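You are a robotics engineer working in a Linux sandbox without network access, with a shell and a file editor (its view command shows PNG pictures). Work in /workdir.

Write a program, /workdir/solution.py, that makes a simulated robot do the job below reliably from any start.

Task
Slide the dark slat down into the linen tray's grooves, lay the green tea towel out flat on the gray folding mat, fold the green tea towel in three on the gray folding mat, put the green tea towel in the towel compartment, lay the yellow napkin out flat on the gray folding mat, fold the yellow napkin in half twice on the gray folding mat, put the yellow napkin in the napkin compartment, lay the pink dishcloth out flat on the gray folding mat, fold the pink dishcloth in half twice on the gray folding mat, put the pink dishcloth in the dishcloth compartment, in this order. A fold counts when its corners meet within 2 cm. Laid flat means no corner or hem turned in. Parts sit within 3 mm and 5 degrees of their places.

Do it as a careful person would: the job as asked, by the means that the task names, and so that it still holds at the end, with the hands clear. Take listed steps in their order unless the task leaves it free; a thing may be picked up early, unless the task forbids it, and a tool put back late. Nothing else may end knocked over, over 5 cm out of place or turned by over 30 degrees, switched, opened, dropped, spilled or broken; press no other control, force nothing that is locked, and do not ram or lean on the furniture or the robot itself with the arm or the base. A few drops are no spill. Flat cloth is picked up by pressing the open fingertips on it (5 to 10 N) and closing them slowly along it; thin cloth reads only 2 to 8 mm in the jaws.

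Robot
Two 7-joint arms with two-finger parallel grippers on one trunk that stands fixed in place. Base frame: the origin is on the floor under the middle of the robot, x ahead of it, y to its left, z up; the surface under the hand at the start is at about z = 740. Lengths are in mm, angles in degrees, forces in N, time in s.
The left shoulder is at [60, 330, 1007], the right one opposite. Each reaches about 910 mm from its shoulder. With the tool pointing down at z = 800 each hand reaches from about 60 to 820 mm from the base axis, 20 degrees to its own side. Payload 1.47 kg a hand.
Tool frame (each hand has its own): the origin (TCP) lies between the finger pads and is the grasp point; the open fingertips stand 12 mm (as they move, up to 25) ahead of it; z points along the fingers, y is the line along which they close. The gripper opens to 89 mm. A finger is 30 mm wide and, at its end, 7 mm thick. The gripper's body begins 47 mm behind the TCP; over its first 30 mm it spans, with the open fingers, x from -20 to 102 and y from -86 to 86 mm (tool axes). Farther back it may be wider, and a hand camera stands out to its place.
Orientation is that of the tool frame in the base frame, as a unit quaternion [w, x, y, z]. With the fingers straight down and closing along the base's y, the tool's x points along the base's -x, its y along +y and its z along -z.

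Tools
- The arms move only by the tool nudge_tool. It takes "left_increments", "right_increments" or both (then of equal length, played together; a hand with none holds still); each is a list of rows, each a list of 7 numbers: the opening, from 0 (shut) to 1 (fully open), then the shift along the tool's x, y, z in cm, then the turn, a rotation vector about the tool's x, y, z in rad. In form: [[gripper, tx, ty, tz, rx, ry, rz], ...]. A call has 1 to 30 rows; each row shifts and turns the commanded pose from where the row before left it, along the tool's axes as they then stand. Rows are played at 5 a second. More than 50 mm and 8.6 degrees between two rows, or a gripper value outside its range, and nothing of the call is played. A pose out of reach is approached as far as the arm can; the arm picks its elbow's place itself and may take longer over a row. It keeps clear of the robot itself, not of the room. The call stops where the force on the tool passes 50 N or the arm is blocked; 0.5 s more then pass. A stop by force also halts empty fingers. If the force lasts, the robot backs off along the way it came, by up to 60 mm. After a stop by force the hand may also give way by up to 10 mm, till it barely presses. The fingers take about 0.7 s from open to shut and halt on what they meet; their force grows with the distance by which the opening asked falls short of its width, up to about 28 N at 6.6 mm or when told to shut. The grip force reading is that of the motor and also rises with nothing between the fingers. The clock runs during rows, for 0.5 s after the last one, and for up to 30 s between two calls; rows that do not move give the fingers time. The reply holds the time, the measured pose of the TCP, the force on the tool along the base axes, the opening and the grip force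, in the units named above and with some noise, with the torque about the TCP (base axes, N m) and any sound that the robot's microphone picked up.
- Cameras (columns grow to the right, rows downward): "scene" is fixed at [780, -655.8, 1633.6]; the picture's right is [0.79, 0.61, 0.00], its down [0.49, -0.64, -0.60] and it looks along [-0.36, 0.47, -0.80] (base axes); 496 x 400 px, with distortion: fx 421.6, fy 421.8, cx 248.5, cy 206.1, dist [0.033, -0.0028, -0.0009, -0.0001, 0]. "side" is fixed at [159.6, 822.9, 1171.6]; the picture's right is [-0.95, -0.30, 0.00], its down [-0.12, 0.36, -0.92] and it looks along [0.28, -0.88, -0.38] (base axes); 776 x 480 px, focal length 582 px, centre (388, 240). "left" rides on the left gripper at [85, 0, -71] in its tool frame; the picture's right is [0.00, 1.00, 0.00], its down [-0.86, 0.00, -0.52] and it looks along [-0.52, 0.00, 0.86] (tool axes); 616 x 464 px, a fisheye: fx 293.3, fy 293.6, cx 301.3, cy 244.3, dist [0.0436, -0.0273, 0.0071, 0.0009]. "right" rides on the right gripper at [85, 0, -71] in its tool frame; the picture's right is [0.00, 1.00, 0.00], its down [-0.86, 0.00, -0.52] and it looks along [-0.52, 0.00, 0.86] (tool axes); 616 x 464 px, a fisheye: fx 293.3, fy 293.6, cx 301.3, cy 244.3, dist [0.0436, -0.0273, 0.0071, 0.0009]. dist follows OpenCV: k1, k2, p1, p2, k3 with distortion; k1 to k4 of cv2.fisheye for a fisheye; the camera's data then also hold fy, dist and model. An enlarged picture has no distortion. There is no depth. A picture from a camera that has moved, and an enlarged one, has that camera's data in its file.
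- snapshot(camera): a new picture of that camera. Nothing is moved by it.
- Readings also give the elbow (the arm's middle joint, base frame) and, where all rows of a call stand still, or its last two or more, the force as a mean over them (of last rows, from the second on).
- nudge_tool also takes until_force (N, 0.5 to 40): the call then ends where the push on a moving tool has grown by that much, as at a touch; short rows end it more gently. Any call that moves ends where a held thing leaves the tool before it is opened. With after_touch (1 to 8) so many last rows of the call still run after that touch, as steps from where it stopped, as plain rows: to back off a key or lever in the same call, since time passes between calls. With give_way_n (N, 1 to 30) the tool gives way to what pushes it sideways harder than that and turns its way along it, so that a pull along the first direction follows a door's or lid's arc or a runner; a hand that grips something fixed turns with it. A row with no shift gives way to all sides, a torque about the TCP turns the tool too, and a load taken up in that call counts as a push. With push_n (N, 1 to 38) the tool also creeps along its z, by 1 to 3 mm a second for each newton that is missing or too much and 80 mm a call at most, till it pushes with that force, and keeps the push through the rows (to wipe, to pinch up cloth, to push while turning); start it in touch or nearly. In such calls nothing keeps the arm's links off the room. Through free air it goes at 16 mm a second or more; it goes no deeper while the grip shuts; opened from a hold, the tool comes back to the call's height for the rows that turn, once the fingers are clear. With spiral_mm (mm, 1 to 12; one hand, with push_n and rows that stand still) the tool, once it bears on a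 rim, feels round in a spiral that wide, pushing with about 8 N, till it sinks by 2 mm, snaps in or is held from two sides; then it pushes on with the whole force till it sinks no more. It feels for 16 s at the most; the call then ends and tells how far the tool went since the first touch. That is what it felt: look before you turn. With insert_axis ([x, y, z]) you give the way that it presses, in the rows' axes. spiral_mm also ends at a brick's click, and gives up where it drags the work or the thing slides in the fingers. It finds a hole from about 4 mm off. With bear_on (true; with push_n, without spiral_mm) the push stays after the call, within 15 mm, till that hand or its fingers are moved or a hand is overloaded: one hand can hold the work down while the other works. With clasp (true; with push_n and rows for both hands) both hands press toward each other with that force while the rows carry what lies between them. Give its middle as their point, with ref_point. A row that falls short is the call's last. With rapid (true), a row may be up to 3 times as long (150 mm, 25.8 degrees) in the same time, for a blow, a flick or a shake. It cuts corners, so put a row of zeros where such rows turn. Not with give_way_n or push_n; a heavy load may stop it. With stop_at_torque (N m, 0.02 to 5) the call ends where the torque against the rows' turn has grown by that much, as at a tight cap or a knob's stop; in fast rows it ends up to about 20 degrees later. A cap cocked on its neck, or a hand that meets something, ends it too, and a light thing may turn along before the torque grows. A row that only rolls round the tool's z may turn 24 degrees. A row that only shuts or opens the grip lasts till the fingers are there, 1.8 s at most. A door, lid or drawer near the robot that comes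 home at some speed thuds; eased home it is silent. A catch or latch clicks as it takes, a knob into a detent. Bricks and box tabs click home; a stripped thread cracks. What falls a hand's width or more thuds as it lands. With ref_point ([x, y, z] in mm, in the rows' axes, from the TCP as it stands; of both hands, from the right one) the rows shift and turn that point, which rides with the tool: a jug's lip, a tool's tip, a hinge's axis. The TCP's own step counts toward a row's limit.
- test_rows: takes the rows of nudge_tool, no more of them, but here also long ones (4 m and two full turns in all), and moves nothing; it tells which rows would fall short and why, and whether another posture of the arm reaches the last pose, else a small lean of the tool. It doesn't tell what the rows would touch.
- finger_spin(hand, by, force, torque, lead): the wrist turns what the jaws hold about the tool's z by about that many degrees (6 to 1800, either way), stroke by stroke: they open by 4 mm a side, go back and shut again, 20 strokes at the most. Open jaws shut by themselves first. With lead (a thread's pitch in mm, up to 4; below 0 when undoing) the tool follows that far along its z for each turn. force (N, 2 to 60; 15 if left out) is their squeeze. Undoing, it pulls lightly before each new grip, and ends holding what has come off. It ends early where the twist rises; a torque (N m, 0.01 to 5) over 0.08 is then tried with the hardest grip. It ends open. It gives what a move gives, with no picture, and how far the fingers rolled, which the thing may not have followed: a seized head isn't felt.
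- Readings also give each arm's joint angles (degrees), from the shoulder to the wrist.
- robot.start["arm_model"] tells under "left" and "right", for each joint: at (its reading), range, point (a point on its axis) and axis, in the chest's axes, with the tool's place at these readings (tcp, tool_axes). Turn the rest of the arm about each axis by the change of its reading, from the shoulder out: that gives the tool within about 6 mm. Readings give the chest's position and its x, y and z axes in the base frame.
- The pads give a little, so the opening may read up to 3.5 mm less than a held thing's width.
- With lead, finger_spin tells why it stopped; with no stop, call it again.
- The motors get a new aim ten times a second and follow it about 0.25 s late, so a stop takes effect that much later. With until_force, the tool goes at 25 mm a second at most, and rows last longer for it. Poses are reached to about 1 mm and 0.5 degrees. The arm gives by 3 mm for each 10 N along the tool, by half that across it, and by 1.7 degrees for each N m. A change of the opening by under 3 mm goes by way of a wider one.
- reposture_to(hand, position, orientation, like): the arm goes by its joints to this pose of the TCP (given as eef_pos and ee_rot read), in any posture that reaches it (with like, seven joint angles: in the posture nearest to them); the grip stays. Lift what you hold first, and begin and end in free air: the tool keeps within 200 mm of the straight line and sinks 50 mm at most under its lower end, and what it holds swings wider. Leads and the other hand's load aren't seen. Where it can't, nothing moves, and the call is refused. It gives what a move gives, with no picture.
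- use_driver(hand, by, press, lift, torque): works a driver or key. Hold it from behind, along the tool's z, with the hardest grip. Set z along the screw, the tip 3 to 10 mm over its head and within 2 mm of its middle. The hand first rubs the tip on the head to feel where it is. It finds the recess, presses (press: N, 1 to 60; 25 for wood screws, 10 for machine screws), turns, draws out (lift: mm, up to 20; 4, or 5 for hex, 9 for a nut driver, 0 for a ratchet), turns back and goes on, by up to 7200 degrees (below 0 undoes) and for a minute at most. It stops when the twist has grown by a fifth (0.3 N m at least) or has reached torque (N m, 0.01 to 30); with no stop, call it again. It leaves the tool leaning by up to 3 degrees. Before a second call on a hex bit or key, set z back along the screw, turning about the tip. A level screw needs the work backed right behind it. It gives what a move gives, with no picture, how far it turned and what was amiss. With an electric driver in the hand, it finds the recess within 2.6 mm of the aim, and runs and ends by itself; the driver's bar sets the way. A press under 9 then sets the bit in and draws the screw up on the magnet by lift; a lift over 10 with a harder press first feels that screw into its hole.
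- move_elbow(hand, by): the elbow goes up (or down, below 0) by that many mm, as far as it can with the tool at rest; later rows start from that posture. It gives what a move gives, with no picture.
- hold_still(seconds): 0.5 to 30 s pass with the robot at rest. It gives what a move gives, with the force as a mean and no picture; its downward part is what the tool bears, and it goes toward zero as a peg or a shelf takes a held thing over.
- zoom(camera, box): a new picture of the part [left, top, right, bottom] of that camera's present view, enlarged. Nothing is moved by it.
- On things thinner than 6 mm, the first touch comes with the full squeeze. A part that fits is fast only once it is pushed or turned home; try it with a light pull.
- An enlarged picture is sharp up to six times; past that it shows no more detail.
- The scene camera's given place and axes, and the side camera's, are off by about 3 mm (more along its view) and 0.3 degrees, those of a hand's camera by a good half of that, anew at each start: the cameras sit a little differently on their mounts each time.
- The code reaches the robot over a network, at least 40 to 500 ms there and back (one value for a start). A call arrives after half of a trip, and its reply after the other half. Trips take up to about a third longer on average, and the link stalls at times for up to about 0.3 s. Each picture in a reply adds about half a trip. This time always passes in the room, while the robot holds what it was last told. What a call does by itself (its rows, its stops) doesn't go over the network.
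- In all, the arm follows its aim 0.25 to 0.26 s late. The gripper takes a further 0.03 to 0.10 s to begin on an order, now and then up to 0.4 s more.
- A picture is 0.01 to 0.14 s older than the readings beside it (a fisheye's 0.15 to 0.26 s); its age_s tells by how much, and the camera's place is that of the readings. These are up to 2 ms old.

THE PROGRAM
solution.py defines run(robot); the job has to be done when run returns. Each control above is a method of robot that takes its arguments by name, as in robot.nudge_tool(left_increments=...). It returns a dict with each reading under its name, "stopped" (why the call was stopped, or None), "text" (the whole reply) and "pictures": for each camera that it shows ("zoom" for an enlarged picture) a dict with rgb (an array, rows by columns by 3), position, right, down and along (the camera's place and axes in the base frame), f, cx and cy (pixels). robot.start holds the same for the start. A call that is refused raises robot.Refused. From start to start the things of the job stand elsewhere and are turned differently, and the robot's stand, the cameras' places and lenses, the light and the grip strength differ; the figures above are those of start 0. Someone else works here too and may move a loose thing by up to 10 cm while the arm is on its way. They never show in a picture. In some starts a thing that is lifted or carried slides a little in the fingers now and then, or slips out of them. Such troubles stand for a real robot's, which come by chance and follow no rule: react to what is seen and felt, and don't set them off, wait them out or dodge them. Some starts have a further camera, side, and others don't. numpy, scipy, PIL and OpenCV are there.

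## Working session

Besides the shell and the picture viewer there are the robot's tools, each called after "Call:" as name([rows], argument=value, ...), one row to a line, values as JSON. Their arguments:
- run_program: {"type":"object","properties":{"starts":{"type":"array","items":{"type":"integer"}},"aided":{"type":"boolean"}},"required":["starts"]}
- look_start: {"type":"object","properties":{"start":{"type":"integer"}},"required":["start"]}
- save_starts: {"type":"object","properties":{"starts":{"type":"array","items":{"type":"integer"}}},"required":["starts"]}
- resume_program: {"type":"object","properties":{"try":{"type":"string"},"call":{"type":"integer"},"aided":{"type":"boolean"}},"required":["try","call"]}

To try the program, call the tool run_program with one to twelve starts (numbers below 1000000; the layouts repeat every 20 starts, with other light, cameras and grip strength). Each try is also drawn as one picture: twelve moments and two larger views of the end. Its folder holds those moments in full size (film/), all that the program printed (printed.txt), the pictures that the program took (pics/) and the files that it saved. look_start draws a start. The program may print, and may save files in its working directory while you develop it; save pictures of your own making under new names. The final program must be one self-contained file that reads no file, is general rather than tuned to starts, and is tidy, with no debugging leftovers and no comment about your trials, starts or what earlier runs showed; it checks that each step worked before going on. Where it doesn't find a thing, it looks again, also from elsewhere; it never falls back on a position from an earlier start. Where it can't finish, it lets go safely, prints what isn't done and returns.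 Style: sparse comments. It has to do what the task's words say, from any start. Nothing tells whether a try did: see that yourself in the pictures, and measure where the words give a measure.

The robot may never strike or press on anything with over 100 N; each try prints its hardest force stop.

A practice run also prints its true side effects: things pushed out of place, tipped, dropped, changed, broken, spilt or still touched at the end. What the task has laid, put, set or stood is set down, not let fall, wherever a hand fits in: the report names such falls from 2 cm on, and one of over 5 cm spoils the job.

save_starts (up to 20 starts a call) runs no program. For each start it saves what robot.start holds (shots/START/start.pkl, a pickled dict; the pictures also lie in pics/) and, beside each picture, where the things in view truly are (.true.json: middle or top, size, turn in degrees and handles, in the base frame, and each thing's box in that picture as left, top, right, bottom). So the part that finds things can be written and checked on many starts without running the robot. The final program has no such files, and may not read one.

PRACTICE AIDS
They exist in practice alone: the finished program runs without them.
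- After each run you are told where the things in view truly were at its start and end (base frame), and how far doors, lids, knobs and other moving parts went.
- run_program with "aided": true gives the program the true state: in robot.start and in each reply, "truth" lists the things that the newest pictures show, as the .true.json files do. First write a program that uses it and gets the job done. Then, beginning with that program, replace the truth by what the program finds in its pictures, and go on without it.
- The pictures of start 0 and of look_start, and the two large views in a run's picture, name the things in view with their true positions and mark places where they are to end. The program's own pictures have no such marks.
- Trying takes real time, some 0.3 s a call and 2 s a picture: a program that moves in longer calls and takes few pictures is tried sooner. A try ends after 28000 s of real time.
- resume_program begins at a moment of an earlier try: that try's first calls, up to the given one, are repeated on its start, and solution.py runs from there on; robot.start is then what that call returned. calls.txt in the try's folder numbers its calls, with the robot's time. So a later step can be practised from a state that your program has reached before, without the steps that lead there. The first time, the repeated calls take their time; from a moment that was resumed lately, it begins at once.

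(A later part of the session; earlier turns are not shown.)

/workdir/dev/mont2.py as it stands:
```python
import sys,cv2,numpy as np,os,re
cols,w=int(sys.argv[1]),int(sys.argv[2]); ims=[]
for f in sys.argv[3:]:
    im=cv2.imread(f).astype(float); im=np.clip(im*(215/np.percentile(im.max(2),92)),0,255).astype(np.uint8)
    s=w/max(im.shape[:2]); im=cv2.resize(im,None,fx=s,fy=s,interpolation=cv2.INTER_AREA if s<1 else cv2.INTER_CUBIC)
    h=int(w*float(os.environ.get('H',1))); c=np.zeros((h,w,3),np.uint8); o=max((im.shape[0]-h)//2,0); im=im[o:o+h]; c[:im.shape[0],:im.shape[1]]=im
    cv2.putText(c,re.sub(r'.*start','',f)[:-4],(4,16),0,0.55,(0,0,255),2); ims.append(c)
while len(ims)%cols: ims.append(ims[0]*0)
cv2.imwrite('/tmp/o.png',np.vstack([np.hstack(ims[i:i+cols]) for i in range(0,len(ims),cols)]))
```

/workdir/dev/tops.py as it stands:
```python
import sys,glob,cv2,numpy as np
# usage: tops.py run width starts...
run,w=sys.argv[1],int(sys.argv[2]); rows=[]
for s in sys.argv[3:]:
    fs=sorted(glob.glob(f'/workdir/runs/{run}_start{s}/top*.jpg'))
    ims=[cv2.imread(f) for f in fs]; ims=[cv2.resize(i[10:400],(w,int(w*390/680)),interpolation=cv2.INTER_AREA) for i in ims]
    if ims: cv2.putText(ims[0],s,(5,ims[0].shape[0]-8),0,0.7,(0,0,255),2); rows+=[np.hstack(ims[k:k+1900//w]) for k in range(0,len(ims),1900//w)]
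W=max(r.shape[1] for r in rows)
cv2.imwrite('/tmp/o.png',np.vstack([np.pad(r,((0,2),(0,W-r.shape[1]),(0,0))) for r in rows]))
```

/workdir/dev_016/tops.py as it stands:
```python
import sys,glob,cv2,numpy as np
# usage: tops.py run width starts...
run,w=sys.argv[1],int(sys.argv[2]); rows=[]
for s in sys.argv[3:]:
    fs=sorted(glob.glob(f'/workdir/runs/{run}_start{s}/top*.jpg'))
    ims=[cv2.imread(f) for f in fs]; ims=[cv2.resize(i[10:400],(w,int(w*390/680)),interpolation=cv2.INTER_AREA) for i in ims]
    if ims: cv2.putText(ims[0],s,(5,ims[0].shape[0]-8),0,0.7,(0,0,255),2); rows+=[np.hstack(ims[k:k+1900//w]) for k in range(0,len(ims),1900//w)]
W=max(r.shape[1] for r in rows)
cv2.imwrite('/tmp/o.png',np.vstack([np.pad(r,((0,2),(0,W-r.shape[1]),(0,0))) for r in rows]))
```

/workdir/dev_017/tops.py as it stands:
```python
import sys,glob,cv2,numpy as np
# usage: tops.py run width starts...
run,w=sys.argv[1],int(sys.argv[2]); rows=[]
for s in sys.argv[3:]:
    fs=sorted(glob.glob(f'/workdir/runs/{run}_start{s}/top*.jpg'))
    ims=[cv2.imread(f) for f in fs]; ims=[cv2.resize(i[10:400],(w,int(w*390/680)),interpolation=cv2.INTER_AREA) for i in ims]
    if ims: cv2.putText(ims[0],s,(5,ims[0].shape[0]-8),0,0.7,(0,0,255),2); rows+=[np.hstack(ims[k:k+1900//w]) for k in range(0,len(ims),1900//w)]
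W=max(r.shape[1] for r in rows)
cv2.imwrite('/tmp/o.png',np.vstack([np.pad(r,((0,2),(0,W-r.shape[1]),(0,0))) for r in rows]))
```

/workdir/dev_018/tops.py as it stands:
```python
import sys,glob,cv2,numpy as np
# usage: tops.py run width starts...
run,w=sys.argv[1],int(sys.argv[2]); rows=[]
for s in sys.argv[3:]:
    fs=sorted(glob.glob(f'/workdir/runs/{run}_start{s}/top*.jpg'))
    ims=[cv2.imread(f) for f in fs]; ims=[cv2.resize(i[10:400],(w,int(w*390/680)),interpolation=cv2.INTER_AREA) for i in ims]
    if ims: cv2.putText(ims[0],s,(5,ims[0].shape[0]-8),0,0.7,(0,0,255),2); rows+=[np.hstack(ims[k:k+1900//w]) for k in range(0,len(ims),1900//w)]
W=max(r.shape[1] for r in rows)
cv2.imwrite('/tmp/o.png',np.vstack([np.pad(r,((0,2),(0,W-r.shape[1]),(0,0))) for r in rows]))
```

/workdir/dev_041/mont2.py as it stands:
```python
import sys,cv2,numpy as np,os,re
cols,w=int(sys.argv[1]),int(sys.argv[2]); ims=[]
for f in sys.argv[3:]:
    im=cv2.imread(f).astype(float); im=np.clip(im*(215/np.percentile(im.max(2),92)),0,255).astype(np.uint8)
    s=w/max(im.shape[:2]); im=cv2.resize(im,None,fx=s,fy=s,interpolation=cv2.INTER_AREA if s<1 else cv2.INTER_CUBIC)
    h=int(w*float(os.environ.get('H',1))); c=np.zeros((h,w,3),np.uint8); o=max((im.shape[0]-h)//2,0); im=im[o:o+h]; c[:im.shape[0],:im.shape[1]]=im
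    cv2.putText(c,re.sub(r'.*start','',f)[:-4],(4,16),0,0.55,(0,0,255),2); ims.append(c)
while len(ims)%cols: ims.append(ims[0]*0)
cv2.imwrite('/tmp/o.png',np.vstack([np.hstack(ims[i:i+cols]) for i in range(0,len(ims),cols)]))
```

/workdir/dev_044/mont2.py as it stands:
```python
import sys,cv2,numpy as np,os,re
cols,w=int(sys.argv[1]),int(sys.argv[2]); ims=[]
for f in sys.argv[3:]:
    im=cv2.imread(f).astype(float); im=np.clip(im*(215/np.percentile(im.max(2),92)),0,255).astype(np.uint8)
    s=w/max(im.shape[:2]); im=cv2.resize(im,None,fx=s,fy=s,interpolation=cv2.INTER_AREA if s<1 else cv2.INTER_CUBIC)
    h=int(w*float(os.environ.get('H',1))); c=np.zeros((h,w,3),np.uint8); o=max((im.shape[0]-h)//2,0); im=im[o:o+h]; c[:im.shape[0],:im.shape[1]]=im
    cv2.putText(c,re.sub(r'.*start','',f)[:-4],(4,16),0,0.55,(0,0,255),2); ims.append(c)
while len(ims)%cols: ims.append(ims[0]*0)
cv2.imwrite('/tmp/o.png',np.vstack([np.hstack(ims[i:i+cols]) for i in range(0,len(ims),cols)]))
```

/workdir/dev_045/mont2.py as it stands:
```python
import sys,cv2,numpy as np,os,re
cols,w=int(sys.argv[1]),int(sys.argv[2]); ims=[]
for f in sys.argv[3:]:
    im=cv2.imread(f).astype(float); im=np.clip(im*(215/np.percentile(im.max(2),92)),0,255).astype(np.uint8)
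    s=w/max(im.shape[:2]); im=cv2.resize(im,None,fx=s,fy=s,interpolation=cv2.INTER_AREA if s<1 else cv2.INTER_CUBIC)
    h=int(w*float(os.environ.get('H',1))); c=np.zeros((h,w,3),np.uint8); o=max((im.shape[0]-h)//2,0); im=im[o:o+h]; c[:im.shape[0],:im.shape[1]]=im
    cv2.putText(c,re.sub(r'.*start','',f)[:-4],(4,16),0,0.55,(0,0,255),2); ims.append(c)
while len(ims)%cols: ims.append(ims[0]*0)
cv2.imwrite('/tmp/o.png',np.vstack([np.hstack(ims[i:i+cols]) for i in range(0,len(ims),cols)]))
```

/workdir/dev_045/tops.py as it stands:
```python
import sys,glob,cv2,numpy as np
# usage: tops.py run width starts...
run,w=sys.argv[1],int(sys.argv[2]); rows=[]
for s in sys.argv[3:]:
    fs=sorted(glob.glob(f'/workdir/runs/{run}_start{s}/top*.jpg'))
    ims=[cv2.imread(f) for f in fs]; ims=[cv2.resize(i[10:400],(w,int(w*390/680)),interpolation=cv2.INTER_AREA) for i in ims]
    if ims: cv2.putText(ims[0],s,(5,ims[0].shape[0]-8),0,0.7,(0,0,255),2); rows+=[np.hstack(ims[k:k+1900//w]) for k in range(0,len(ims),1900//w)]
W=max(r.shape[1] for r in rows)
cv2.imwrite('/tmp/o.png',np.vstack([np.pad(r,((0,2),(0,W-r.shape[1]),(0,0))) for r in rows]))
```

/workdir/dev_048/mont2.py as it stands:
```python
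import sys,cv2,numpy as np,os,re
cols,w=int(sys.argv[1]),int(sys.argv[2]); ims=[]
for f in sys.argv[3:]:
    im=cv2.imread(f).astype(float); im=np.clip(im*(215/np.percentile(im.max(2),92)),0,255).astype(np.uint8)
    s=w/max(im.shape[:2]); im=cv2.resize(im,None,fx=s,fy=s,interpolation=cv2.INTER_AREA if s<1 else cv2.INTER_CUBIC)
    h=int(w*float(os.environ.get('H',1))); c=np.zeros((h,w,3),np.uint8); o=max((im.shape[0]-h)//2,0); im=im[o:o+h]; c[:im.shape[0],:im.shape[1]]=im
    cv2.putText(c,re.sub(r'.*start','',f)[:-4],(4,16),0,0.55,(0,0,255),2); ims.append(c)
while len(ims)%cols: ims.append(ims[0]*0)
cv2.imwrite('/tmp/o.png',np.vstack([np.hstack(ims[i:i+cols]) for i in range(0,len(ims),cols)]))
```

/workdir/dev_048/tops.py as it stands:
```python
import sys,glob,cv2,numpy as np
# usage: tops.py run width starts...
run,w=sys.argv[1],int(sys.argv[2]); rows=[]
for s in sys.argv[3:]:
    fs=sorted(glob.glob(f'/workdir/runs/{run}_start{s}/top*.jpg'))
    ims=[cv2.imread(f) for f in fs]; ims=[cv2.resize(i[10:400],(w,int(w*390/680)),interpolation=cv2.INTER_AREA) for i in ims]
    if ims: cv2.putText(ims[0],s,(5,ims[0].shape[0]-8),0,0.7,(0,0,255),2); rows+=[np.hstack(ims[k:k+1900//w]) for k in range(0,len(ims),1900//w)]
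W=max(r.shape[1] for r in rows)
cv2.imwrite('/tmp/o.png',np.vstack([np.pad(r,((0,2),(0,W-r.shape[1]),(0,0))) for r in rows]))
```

View /tmp/o.png

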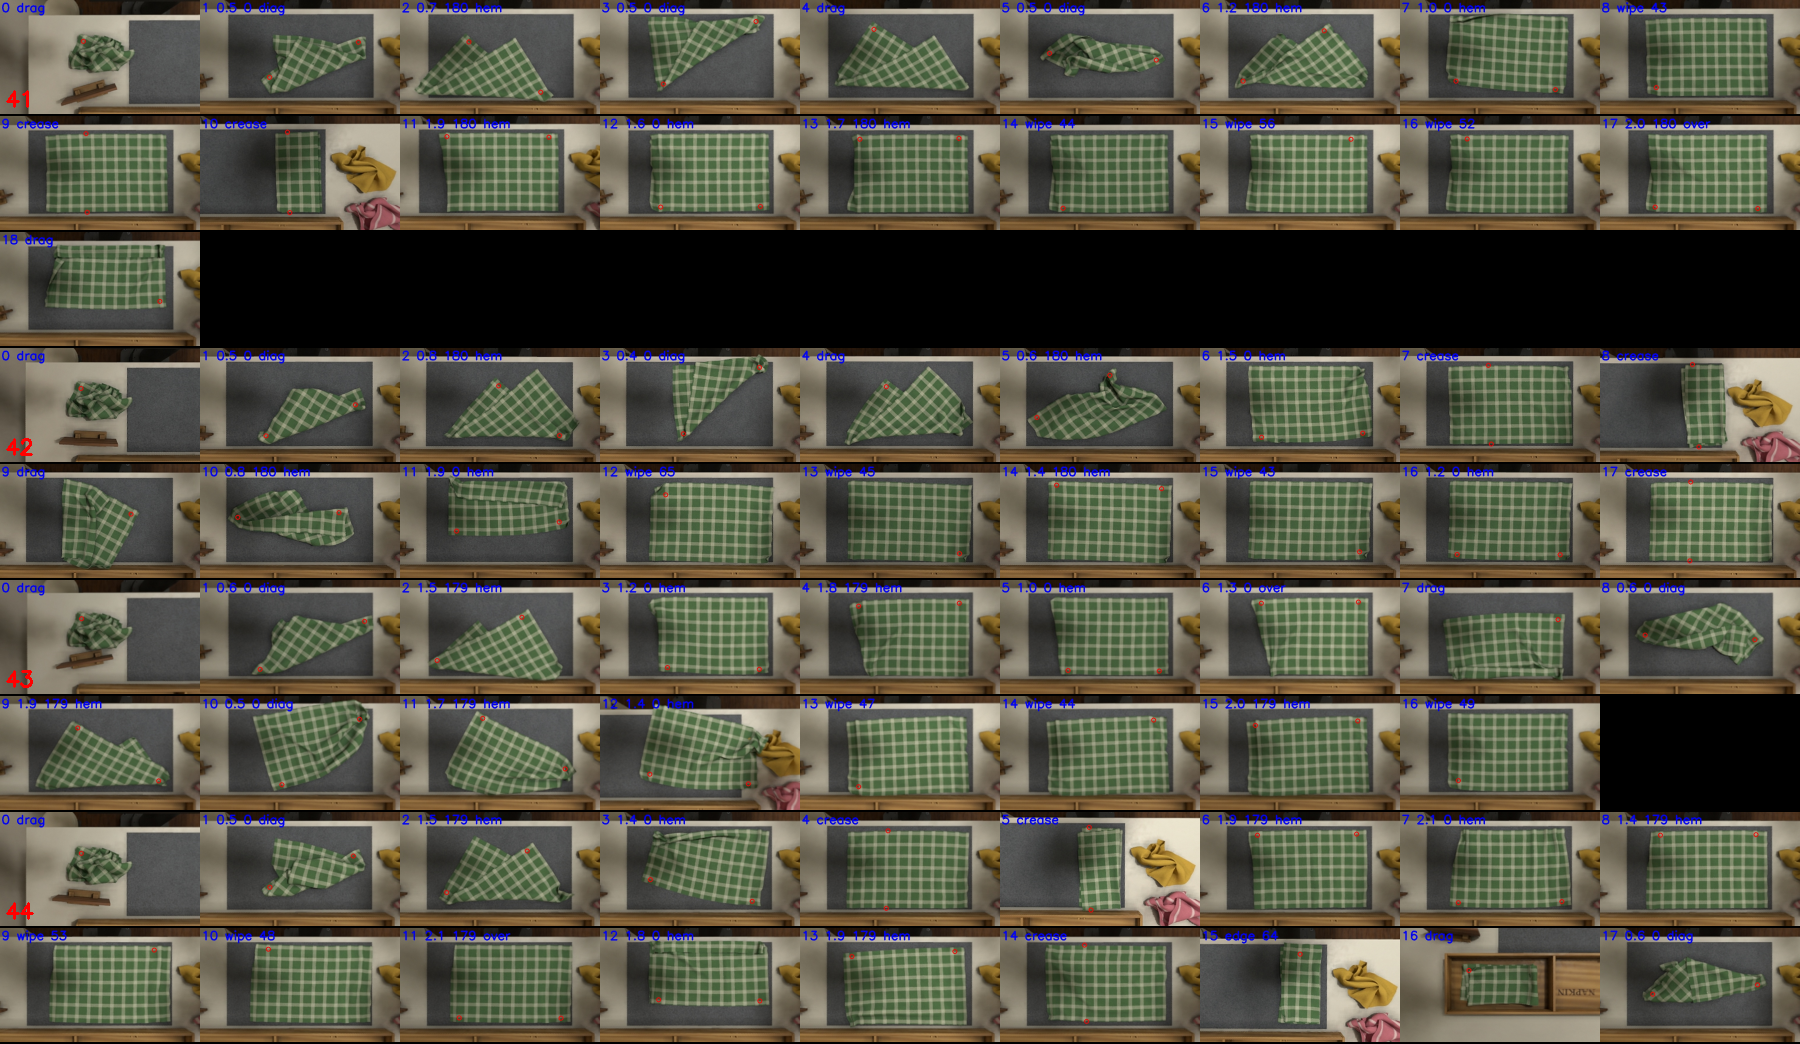

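```bash
cd /workdir/runs; for s in 41 43 44; do grep -E "^(SAVE|LOOK)" 048_start$s/log.txt | sed 's/LOOK green area//; s/True//' | paste - - | cut -c1-130 | tail -n +8; echo; done; H=0.62 python3 ../dev/mont2.py 3 660 048_start41/top1[12347].jpg 048_start41/top18.jpg 048_start44/top0[69].jpg 048_start44/top12.jpg 048_start43/top0[357].jpg
```

```text
 104310.0  [239. 410. 274. 406.] misfit 15.0 [ 3. 15.  9. 10.] [389. -44.] yaw -3	SAVE 7 1.0 0 hem
 110795.0  [413. 269. 411. 268.] misfit 10.6 [ 6.  6. 11.  1.] [404. -46.] yaw 0	SAVE 8 wipe 43
 111070.0  [412. 270. 413. 267.] misfit 6.6 [6. 7. 5. 1.] [404. -47.] yaw 0	SAVE 9 crease
 42929.0  [155. 275. 153. 279.] misfit 8.1 [8. 5. 7. 2.] [404.  89.] yaw 2	SAVE 10 crease
 108512.0 False [412. 275. 381. 271.] misfit 8.0 [4. 6. 4. 1.] [404. -37.] yaw -0	 105786.0  [408. 272. 372. 268.] misfit 7.6 [5. 
SAVE 11 1.9 180 hem	 108982.0  [402. 270. 406. 268.] misfit 11.0 [ 3.  3. 11.  4.] [403. -37.] yaw 0
SAVE 12 1.6 0 hem	 106630.0  [268. 400. 269. 385.] misfit 14.6 [1. 4. 0. 6.] [406. -34.] yaw -2
SAVE 13 1.7 180 hem	 107964.0  [396. 267. 405. 270.] misfit 8.7 [3. 2. 9. 6.] [407. -37.] yaw 1
SAVE 14 wipe 44	 108626.0  [267. 413. 269. 393.] misfit 8.4 [1. 8. 4. 3.] [407. -42.] yaw -4
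SAVE 15 wipe 56	 109315.0  [267. 413. 269. 397.] misfit 8.3 [2. 8. 4. 3.] [407. -41.] yaw -4
SAVE 16 wipe 52	 109127.0  [266. 410. 270. 399.] misfit 7.3 [5. 7. 4. 3.] [407. -44.] yaw -2
SAVE 17 2.0 180 over	 85964.0  [367. 220. 419. 221.] misfit 10.1 [ 2.  0. 10.  7.] [365. -44.] yaw 0
SAVE 18 drag	 55241.0  [409. 182. 398. 131.] misfit 64.9 [21. 18. 65. 19.] [392. -75.] yaw 10

 87168.0  [216. 383. 220. 415.] misfit 13.1 [12. 13.  1. 10.] [436. -53.] yaw 6	SAVE 7 drag
 52738.0  [235. 406. 155. 359.] misfit 83.0 [83. 25.  4. 59.] [375. -46.] yaw -41	SAVE 8 0.6 0 diag
 65617.0  [272. 267. 493. 166.] misfit 28.0 [16.  5. 21. 24.] [430. -49.] yaw -17	SAVE 9 1.9 179 hem
 83802.0  [388. 276. 354. 207.] misfit 52.3 [24.  8. 12. 52.] [366. -16.] yaw 10	SAVE 10 0.5 0 diag
 80171.0  [278. 347. 208. 408.] misfit 49.5 [ 3. 33. 50. 33.] [451. -37.] yaw -27	SAVE 11 1.7 179 hem
 97472.0 False [282. 394. 218. 405.] misfit 21.9 [ 7. 22. 18. 19.] [386.  51.] yaw -12	 96551.0  [280. 395. 219. 393.] misfit 21.9
SAVE 12 1.4 0 hem	 106854.0  [404. 260. 410. 264.] misfit 12.6 [ 7.  6. 13.  2.] [417. -41.] yaw 3
SAVE 13 wipe 47	 107071.0  [404. 261. 411. 264.] misfit 11.3 [ 7.  6. 11.  2.] [417. -40.] yaw 3
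SAVE 14 wipe 44	 107145.0  [404. 261. 411. 263.] misfit 11.7 [ 6.  6. 12.  1.] [417. -41.] yaw 2
SAVE 15 2.0 179 hem	 108363.0  [406. 265. 408. 266.] misfit 13.7 [ 3.  5. 14.  6.] [404. -41.] yaw -0
SAVE 16 wipe 49	 109365.0  [407. 266. 411. 266.] misfit 9.7 [ 2.  4. 10.  4.] [406. -41.] yaw -0

 104942.0  [356. 271. 427. 270.] misfit 12.4 [ 4.  5. 12. 11.] [404. -31.] yaw 1	SAVE 7 2.1 0 hem
 109510.0  [395. 269. 420. 268.] misfit 8.2 [8. 5. 7. 3.] [407. -43.] yaw 1	SAVE 8 1.4 179 hem
 108558.0  [268. 416. 267. 395.] misfit 8.4 [4. 8. 7. 5.] [403. -33.] yaw -5	SAVE 9 wipe 53
 108797.0  [267. 414. 266. 400.] misfit 7.9 [7. 8. 5. 4.] [401. -31.] yaw -5	SAVE 10 wipe 48
 109555.0  [268. 414. 268. 402.] misfit 7.3 [7. 7. 5. 6.] [401. -31.] yaw -4	SAVE 11 2.1 179 over
 89902.0  [219. 410. 225. 400.] misfit 13.1 [ 2. 12.  9. 13.] [366. -40.] yaw -1	SAVE 12 1.8 0 hem
 107082.0  [413. 248. 412. 270.] misfit 12.2 [ 6.  5. 12.  6.] [411. -52.] yaw 3	SAVE 13 1.9 179 hem
 107023.0  [262. 405. 260. 413.] misfit 6.7 [4. 7. 7. 2.] [400. -49.] yaw 2	SAVE 14 crease
 38680.0  [275. 137. 275. 141.] misfit 11.9 [12.  1.  3.  1.] [395.  90.] yaw -1	SAVE 15 edge 64
 34645.0  [137. 262. 132. 249.] misfit 16.9 [ 2. 17.  1.  3.] [ 655. -315.] yaw -3	SAVE 16 drag
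 42075.0  [211. 438.  64. 313.] misfit 32.5 [17. 32. 26.  1.] [399. -35.] yaw -38	SAVE 17 0.6 0 diag
 51210.0  [225. 453.  36. 413.] misfit 17.8 [ 5. 18.  2. 18.] [455. -50.] yaw -28	
```

View /tmp/o.png

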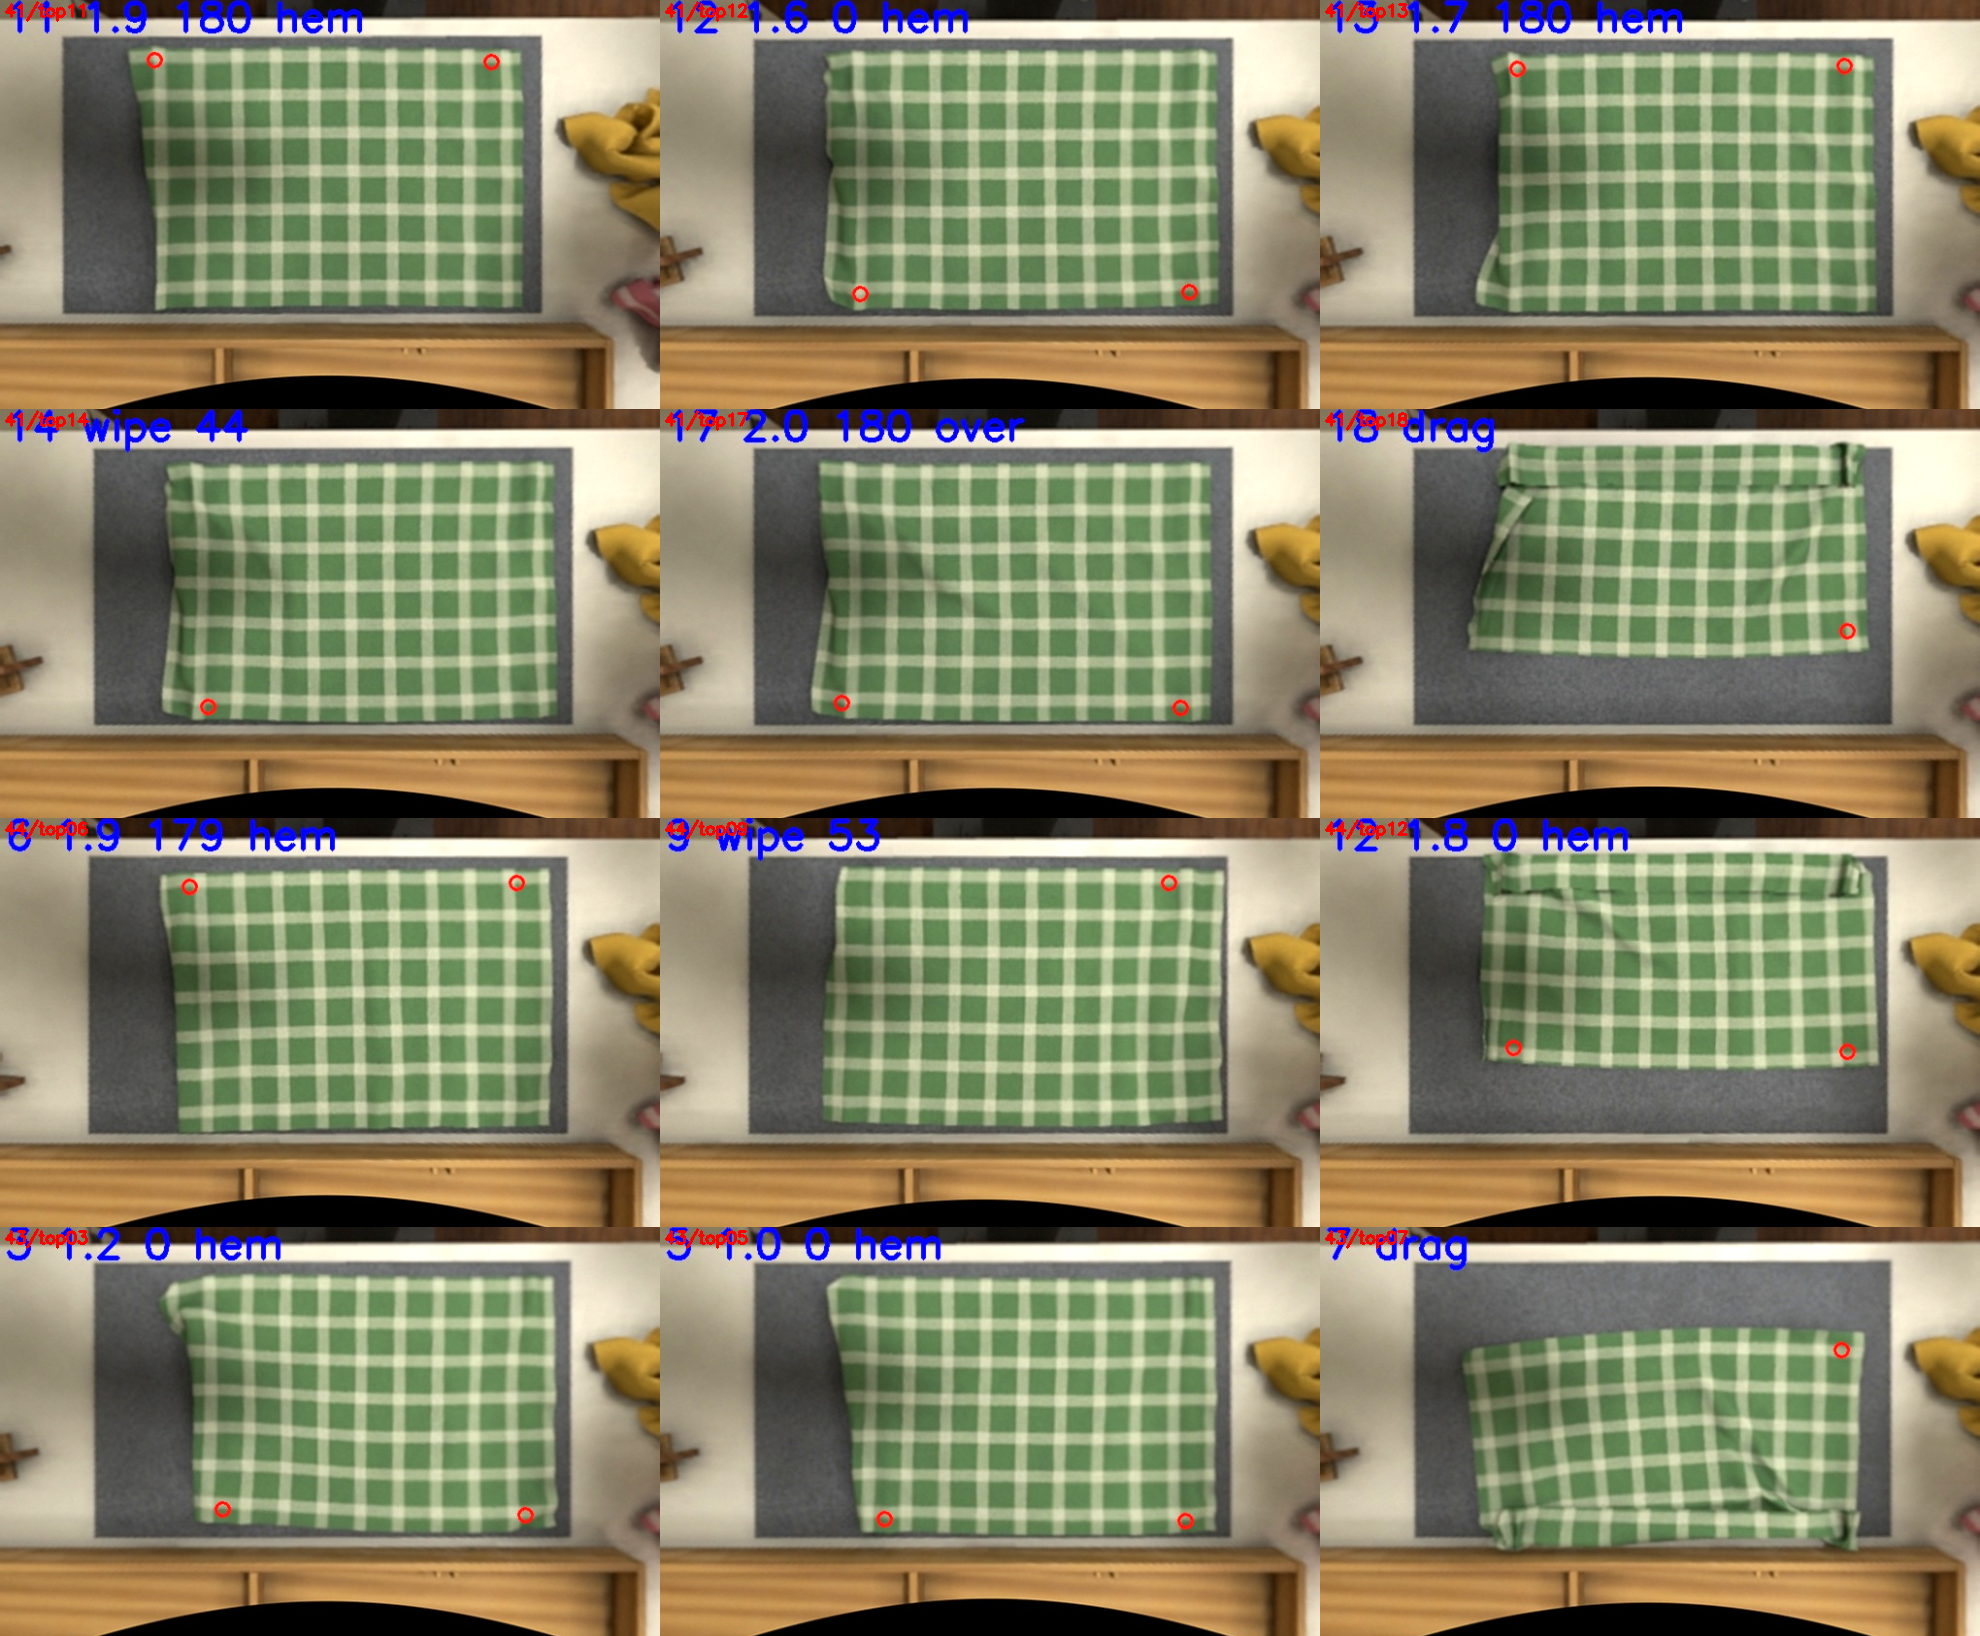

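```bash
cd /workdir/runs; for s in 44 48 51 46 47; do echo "== $s"; grep -B7 "^SETBACK" 048_start$s/log.txt | grep -v TRAY | cut -c1-420; done
```

```text
== 44
PINCH [('left', 2.4), ('right', 2.4)]
  156.5 n8 l [394, 103, 1013, 180, 0, 0, 0] err [-0.2, -2.1, -2.3, 0.0] F [0.1, 0.0, 0.3] w 2.4 q [20, -15, 13, 121, 3, 74, 32] | r [394, -192, 1013, -180, 0, 0, 0] err [-0.9, 1.4, -0.3, 0.3] F [-0.2, -0.8, 0.5] w 2.4 q [-2, -25, 21, 128, 9, 76, 14] 
  158.1 n12 l [394, 174, 1013, 180, 0, 0, 0] err [-2.1, -58.3, -1.7, 0.0] F [0.1, -3.0, -0.6] w 2.4 q [19, -17, 12, 122, 4, 74, 30] | r [394, -262, 1013, -180, 0, 0, 0] err [-0.8, 58.3, -0.6, 0.5] F [0.1, 2.2, 0.2] w 2.7 q [-3, -26, 19, 128, 9, 76, 12] STOP stopped in row 4 (left hand): the force on the tool changed by as much as was asked; the commanded pose now lies on the row's line, as far along as the tool got /
STRETCH 316 2.5 True 2.4 2.7
  160.1 n6 l [584, 127, 1048, 180, 0, 0, 0] err [-3.2, -0.6, -2.6, -0.1] F [0.2, 0.3, -0.7] w 2.4 q [15, 17, 8, 79, -2, 84, 23] | r [584, -189, 1048, -180, 0, 0, 0] err [0.8, -0.4, -2.8, 0.3] F [-0.1, 0.5, -0.1] w 2.4 q [-3, 14, 21, 84, -5, 83, 18] 
  164.0 n17 l [284, 117, 749, 180, -2, 0, 0] err [-3.8, 0.5, -2.4, 0.0] F [0.2, -0.9, 0.7] w 2.4 q [25, -4, 19, 161, 7, 25, 38] | r [284, -179, 751, -180, -12, 0, 0] err [-1.2, 0.0, -2.6, 0.1] F [0.1, -1.0, 1.2] w 2.4 q [6, -6, 25, 160, 15, 37, 18] 
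  165.6 n4 l [284, 117, 744, 180, -2, 0, 0] err [-3.3, 0.8, 1.5, 0.1] F [-3.9, 3.1, 14.2] w 2.4 q [25, -4, 19, 161, 6, 24, 39] | r [284, -179, 746, -180, -12, 0, 0] err [-0.8, -0.1, 2.1, 0.1] F [-3.0, -1.9, 12.8] w 2.4 q [6, -6, 25, 160, 15, 37, 18] STOP stopped in row 4 (left hand): the force on the tool passed its limit at 50 N (the readings are from after the stop); the commanded pose is now the measured one // le
SETBACK stopped in row 4 (left hand): the force on the tool passed its limit at 50 N (the readings are from after the stop); the commanded pose is now the measured one
== 48
STATE pink None 268
SAVE 13 2.2 180 hem
  270.1 n4 l [287, 85, 834, 179, 0, 0, 36] err [-0.2, 2.5, 1.3, -0.1] F [0.0, 0.1, 0.1] w 36.5 q [14, -20, 34, 153, 15, 45, 34] | r [284, -110, 834, -181, 0, 0, 36] err [-0.5, -0.4, -1.2, 0.3] F [-0.5, -0.1, 0.4] w 36.1 q [79, -25, -36, 156, -20, 46, 61] 
  272.3 n7 l [287, 85, 743, 179, 0, 0, 36] err [1.1, 2.2, 1.0, -0.1] F [-1.6, 0.7, 4.4] w 36.5 q [8, 0, 39, 157, -1, 24, 46] | r [284, -110, 743, -181, 0, 0, 36] err [0.3, -1.0, 1.2, 0.3] F [-2.0, -1.2, 7.4] w 36.5 q [85, -4, -42, 161, -8, 23, 51] 
PRESS [('left', np.float64(4.4)), ('right', np.float64(7.4))]
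  274.0 n9 l [287, 66, 751, 179, 0, 0, 0] err [1.1, 4.5, -6.0, 0.0] F [-0.6, 0.0, 1.3] w 2.7 q [9, 2, 39, 154, -4, 24, 51] | r [285, -91, 752, -181, 0, 0, 0] err [0.6, -3.1, -6.6, -0.3] F [-0.8, -0.3, 0.3] w 2.4 q [87, -2, -41, 158, -3, 24, 50] STOP stopped in row 6 (right hand): the force on the tool passed its limit at 50 N (the readings are from after the stop); the commanded pose is now the measured one // left j
SETBACK stopped in row 6 (right hand): the force on the tool passed its limit at 50 N (the readings are from after the stop); the commanded pose is now the measured one
== 51
PINCH [('left', 2.4), ('right', 2.1)]
  154.1 n7 l [393, 73, 1003, 180, 0, 0, 0] err [-1.6, 1.8, 0.8, -0.0] F [-0.2, -0.7, 0.4] w 2.4 q [29, -12, 8, 119, 2, 73, 36] | r [393, -93, 1003, -180, 0, 0, 0] err [1.2, 2.3, -3.2, -0.1] F [-0.6, 0.1, 0.2] w 2.1 q [99, -24, -54, 120, -20, 75, 53] 
  155.7 n12 l [392, 144, 1003, 180, 0, 0, 0] err [-2.2, -57.5, 1.3, -0.1] F [0.2, -2.4, -0.4] w 2.4 q [28, -13, 8, 120, 2, 73, 35] | r [394, -164, 1003, -180, 0, 0, 0] err [0.9, 58.7, -2.1, -0.1] F [0.1, 2.5, 0.2] w 2.1 q [96, -27, -52, 122, -21, 76, 52] STOP stopped in row 4 (left hand): the force on the tool changed by as much as was asked; the commanded pose now lies on the row's line, as far along as the tool got
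STRETCH 188 2.5 True 2.4 2.1
  157.6 n6 l [583, 85, 1038, 180, 0, 0, 0] err [0.1, 2.0, -1.4, -0.0] F [0.0, -1.5, -0.2] w 2.4 q [23, 21, 3, 74, -1, 85, 26] | r [583, -104, 1038, -180, 0, 0, 0] err [1.3, -0.2, -2.4, -0.1] F [0.1, 1.6, 0.5] w 2.1 q [66, 31, -62, 75, 28, 89, 7] 
  161.7 n17 l [281, 74, 748, 180, 0, 0, 0] err [-1.7, 0.9, 1.1, -0.1] F [-0.4, 0.3, 2.1] w 2.4 q [34, -1, 15, 156, 0, 24, 50] | r [281, -95, 748, -180, 0, 0, 0] err [0.7, 0.2, -2.8, -0.1] F [-0.2, -0.9, 1.2] w 2.1 q [145, 16, -92, 157, 35, 28, 21] 
  162.9 n4 l [281, 74, 743, 180, 0, 0, 0] err [-1.9, 0.4, 2.8, -0.0] F [-0.1, 0.1, 4.7] w 2.4 q [34, 0, 15, 156, 0, 24, 50] | r [281, -95, 743, -180, 0, 0, 0] err [1.9, 1.0, 1.8, -0.1] F [-10.6, -10.5, 41.0] w 2.1 q [144, 15, -90, 157, 35, 28, 22] STOP stopped in row 4 (right hand): the force on the tool passed its limit at 50 N (the readings are from after the stop); the commanded pose is now the measured one // lef
SETBACK stopped in row 4 (right hand): the force on the tool passed its limit at 50 N (the readings are from after the stop); the commanded pose is now the measured one
== 46
LOOK pink area 42410.0 True [255. 199. 335. 179.] misfit 96.3 [31. 96. 21. 24.] [421. -86.] yaw 14
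STATE pink None 198
SAVE 9 0.7 180 hem
  200.2 n7 l [363, -129, 834, 244, 0, 0, 36] err [-0.6, 0.2, -0.9, 0.2] F [0.4, 0.2, -0.5] w 35.7 q [29, 25, 31, 106, -16, 53, 131] | r [503, -197, 834, -115, 0, 0, 36] err [0.8, -0.2, 1.6, 0.1] F [0.6, -0.6, 1.4] w 35.7 q [73, 13, -58, 127, 15, 47, -60] 
  201.6 n7 l [363, -129, 743, 244, 0, 0, 36] err [-0.6, 0.3, 81.4, 0.2] F [-0.8, -0.1, 0.0] w 35.7 q [29, 26, 31, 107, -16, 52, 132] | r [503, -197, 743, -115, 0, 0, 36] err [0.7, -0.8, 52.7, 0.1] F [0.5, 0.1, -0.2] w 35.7 q [43, 13, -27, 129, 9, 40, -55] STOP astray // left hand out of reach, approached as far as the arm can: row 1 (row 1: the arm would meet the other arm; short by 30.0 mm and 0.0 degrees) / left jo
  202.8 n7 l [363, -129, 743, 244, 0, 0, 36] err [-0.5, 0.6, 81.3, 0.2] F [0.2, 0.2, -0.0] w 35.7 q [29, 26, 31, 107, -16, 52, 132] | r [503, -197, 743, -115, 0, 0, 36] err [0.5, -0.8, 52.6, 0.1] F [0.2, -0.3, 0.2] w 35.7 q [43, 13, -27, 129, 9, 40, -55] STOP astray // 
SETBACK a hand could not get to its place
--
SAVE 10 0.7 180 hem
  218.1 n7 l [366, -120, 834, 244, 0, 0, 36] err [0.8, -0.6, -1.7, -0.3] F [-1.3, 0.6, 0.5] w 35.6 q [33, 23, 25, 108, -12, 51, 128] | r [502, -198, 834, -115, 0, 0, 36] err [1.1, 0.8, -0.3, -0.1] F [0.2, 0.1, 0.7] w 35.4 q [34, 8, -17, 127, 3, 46, -50] 
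  220.1 n7 l [366, -120, 743, 244, 0, 0, 36] err [2.3, -0.9, 1.7, -0.3] F [-0.7, 1.4, 5.8] w 36.3 q [36, 32, 21, 110, -17, 40, 130] | r [502, -198, 743, -115, 0, 0, 36] err [0.9, 0.5, 1.3, -0.1] F [-0.8, 0.1, 3.6] w 35.4 q [31, 19, -14, 130, 9, 32, -54] 
PRESS [('left', np.float64(5.8)), ('right', np.float64(3.6))]
  222.5 n9 l [365, -121, 751, 244, 0, 0, 0] err [4.8, -1.4, 0.2, 0.3] F [4.6, -2.1, -0.2] w 2.3 q [36, 32, 21, 110, -17, 41, 131] | r [502, -199, 751, -115, 0, 0, 0] err [-3.8, 2.3, -2.1, 0.2] F [-5.2, 2.5, 0.0] w 6.7 q [34, 18, -17, 130, 10, 33, -55] 
PINCH [('left', 2.3), ('right', 6.7)]
  224.3 n10 l [395, 9, 999, 180, 0, 0, 0] err [-17.4, -87.1, -125.8, 41.5] F [1.1, 2.3, 2.5] w 2.3 q [27, 13, 27, 115, -9, 52, 101] | r [396, -145, 999, -180, 0, 0, 0] err [72.9, -33.4, -123.9, 40.9] F [-0.3, 1.8, 4.6] w 0.1 q [38, -1, -18, 129, 1, 52, -22] STOP stopped in row 6 (right hand): the held thing left the tool; the commanded pose is now the measured one // left joints allow a turn about the tool's z of: [3
SETBACK stopped in row 6 (right hand): the held thing left the tool; the commanded pose is now the measured one
== 47
  155.8 n7 r [376, -164, 743, -217, 0, 0, 36] err [0.9, 1.3, 1.8, 0.2] F [-0.3, -0.8, 2.4] w 36.0 q [46, 4, -18, 152, 3, 24, 62] 
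PRESS [('right', np.float64(2.4))]
  158.2 n9 r [375, -163, 750, -217, 0, 0, 0] err [1.8, 0.3, 0.9, 0.2] F [0.4, 0.2, -0.3] w 1.6 q [46, 2, -18, 152, 2, 26, 63] 
PINCH [('right', 1.6)]
  159.9 n5 r [376, -164, 964, -217, 0, 0, 0] err [4.4, 0.3, 1.5, 0.2] F [0.4, -0.7, -0.5] w 1.6 q [46, -23, -16, 135, -6, 67, 70] 
  161.9 n3 l [400, 440, 980, 180, 0, 0, 24] err [1.1, -2.0, 1.0, -0.0] F [0.4, 0.1, -0.7] w 24.1 q [5, -24, -19, 133, -8, 71, -10] 
  167.5 n25 r [402, -303, 1103, -30, 0, 0, 0] err [2.6, 0.8, 0.2, -0.3] F [-0.1, -0.2, 0.5] w 0.0 q [84, -48, -46, 111, -33, 103, -109] 
SETBACK the cloth slipped out
```

```bash
cd /workdir/runs; python3 ../dev/tops.py 048 235 45 46 47 48; cp /tmp/o.png /tmp/o1.png;  python3 ../dev/tops.py 048 235 49 50 51 52
```

```text
(no output)
```

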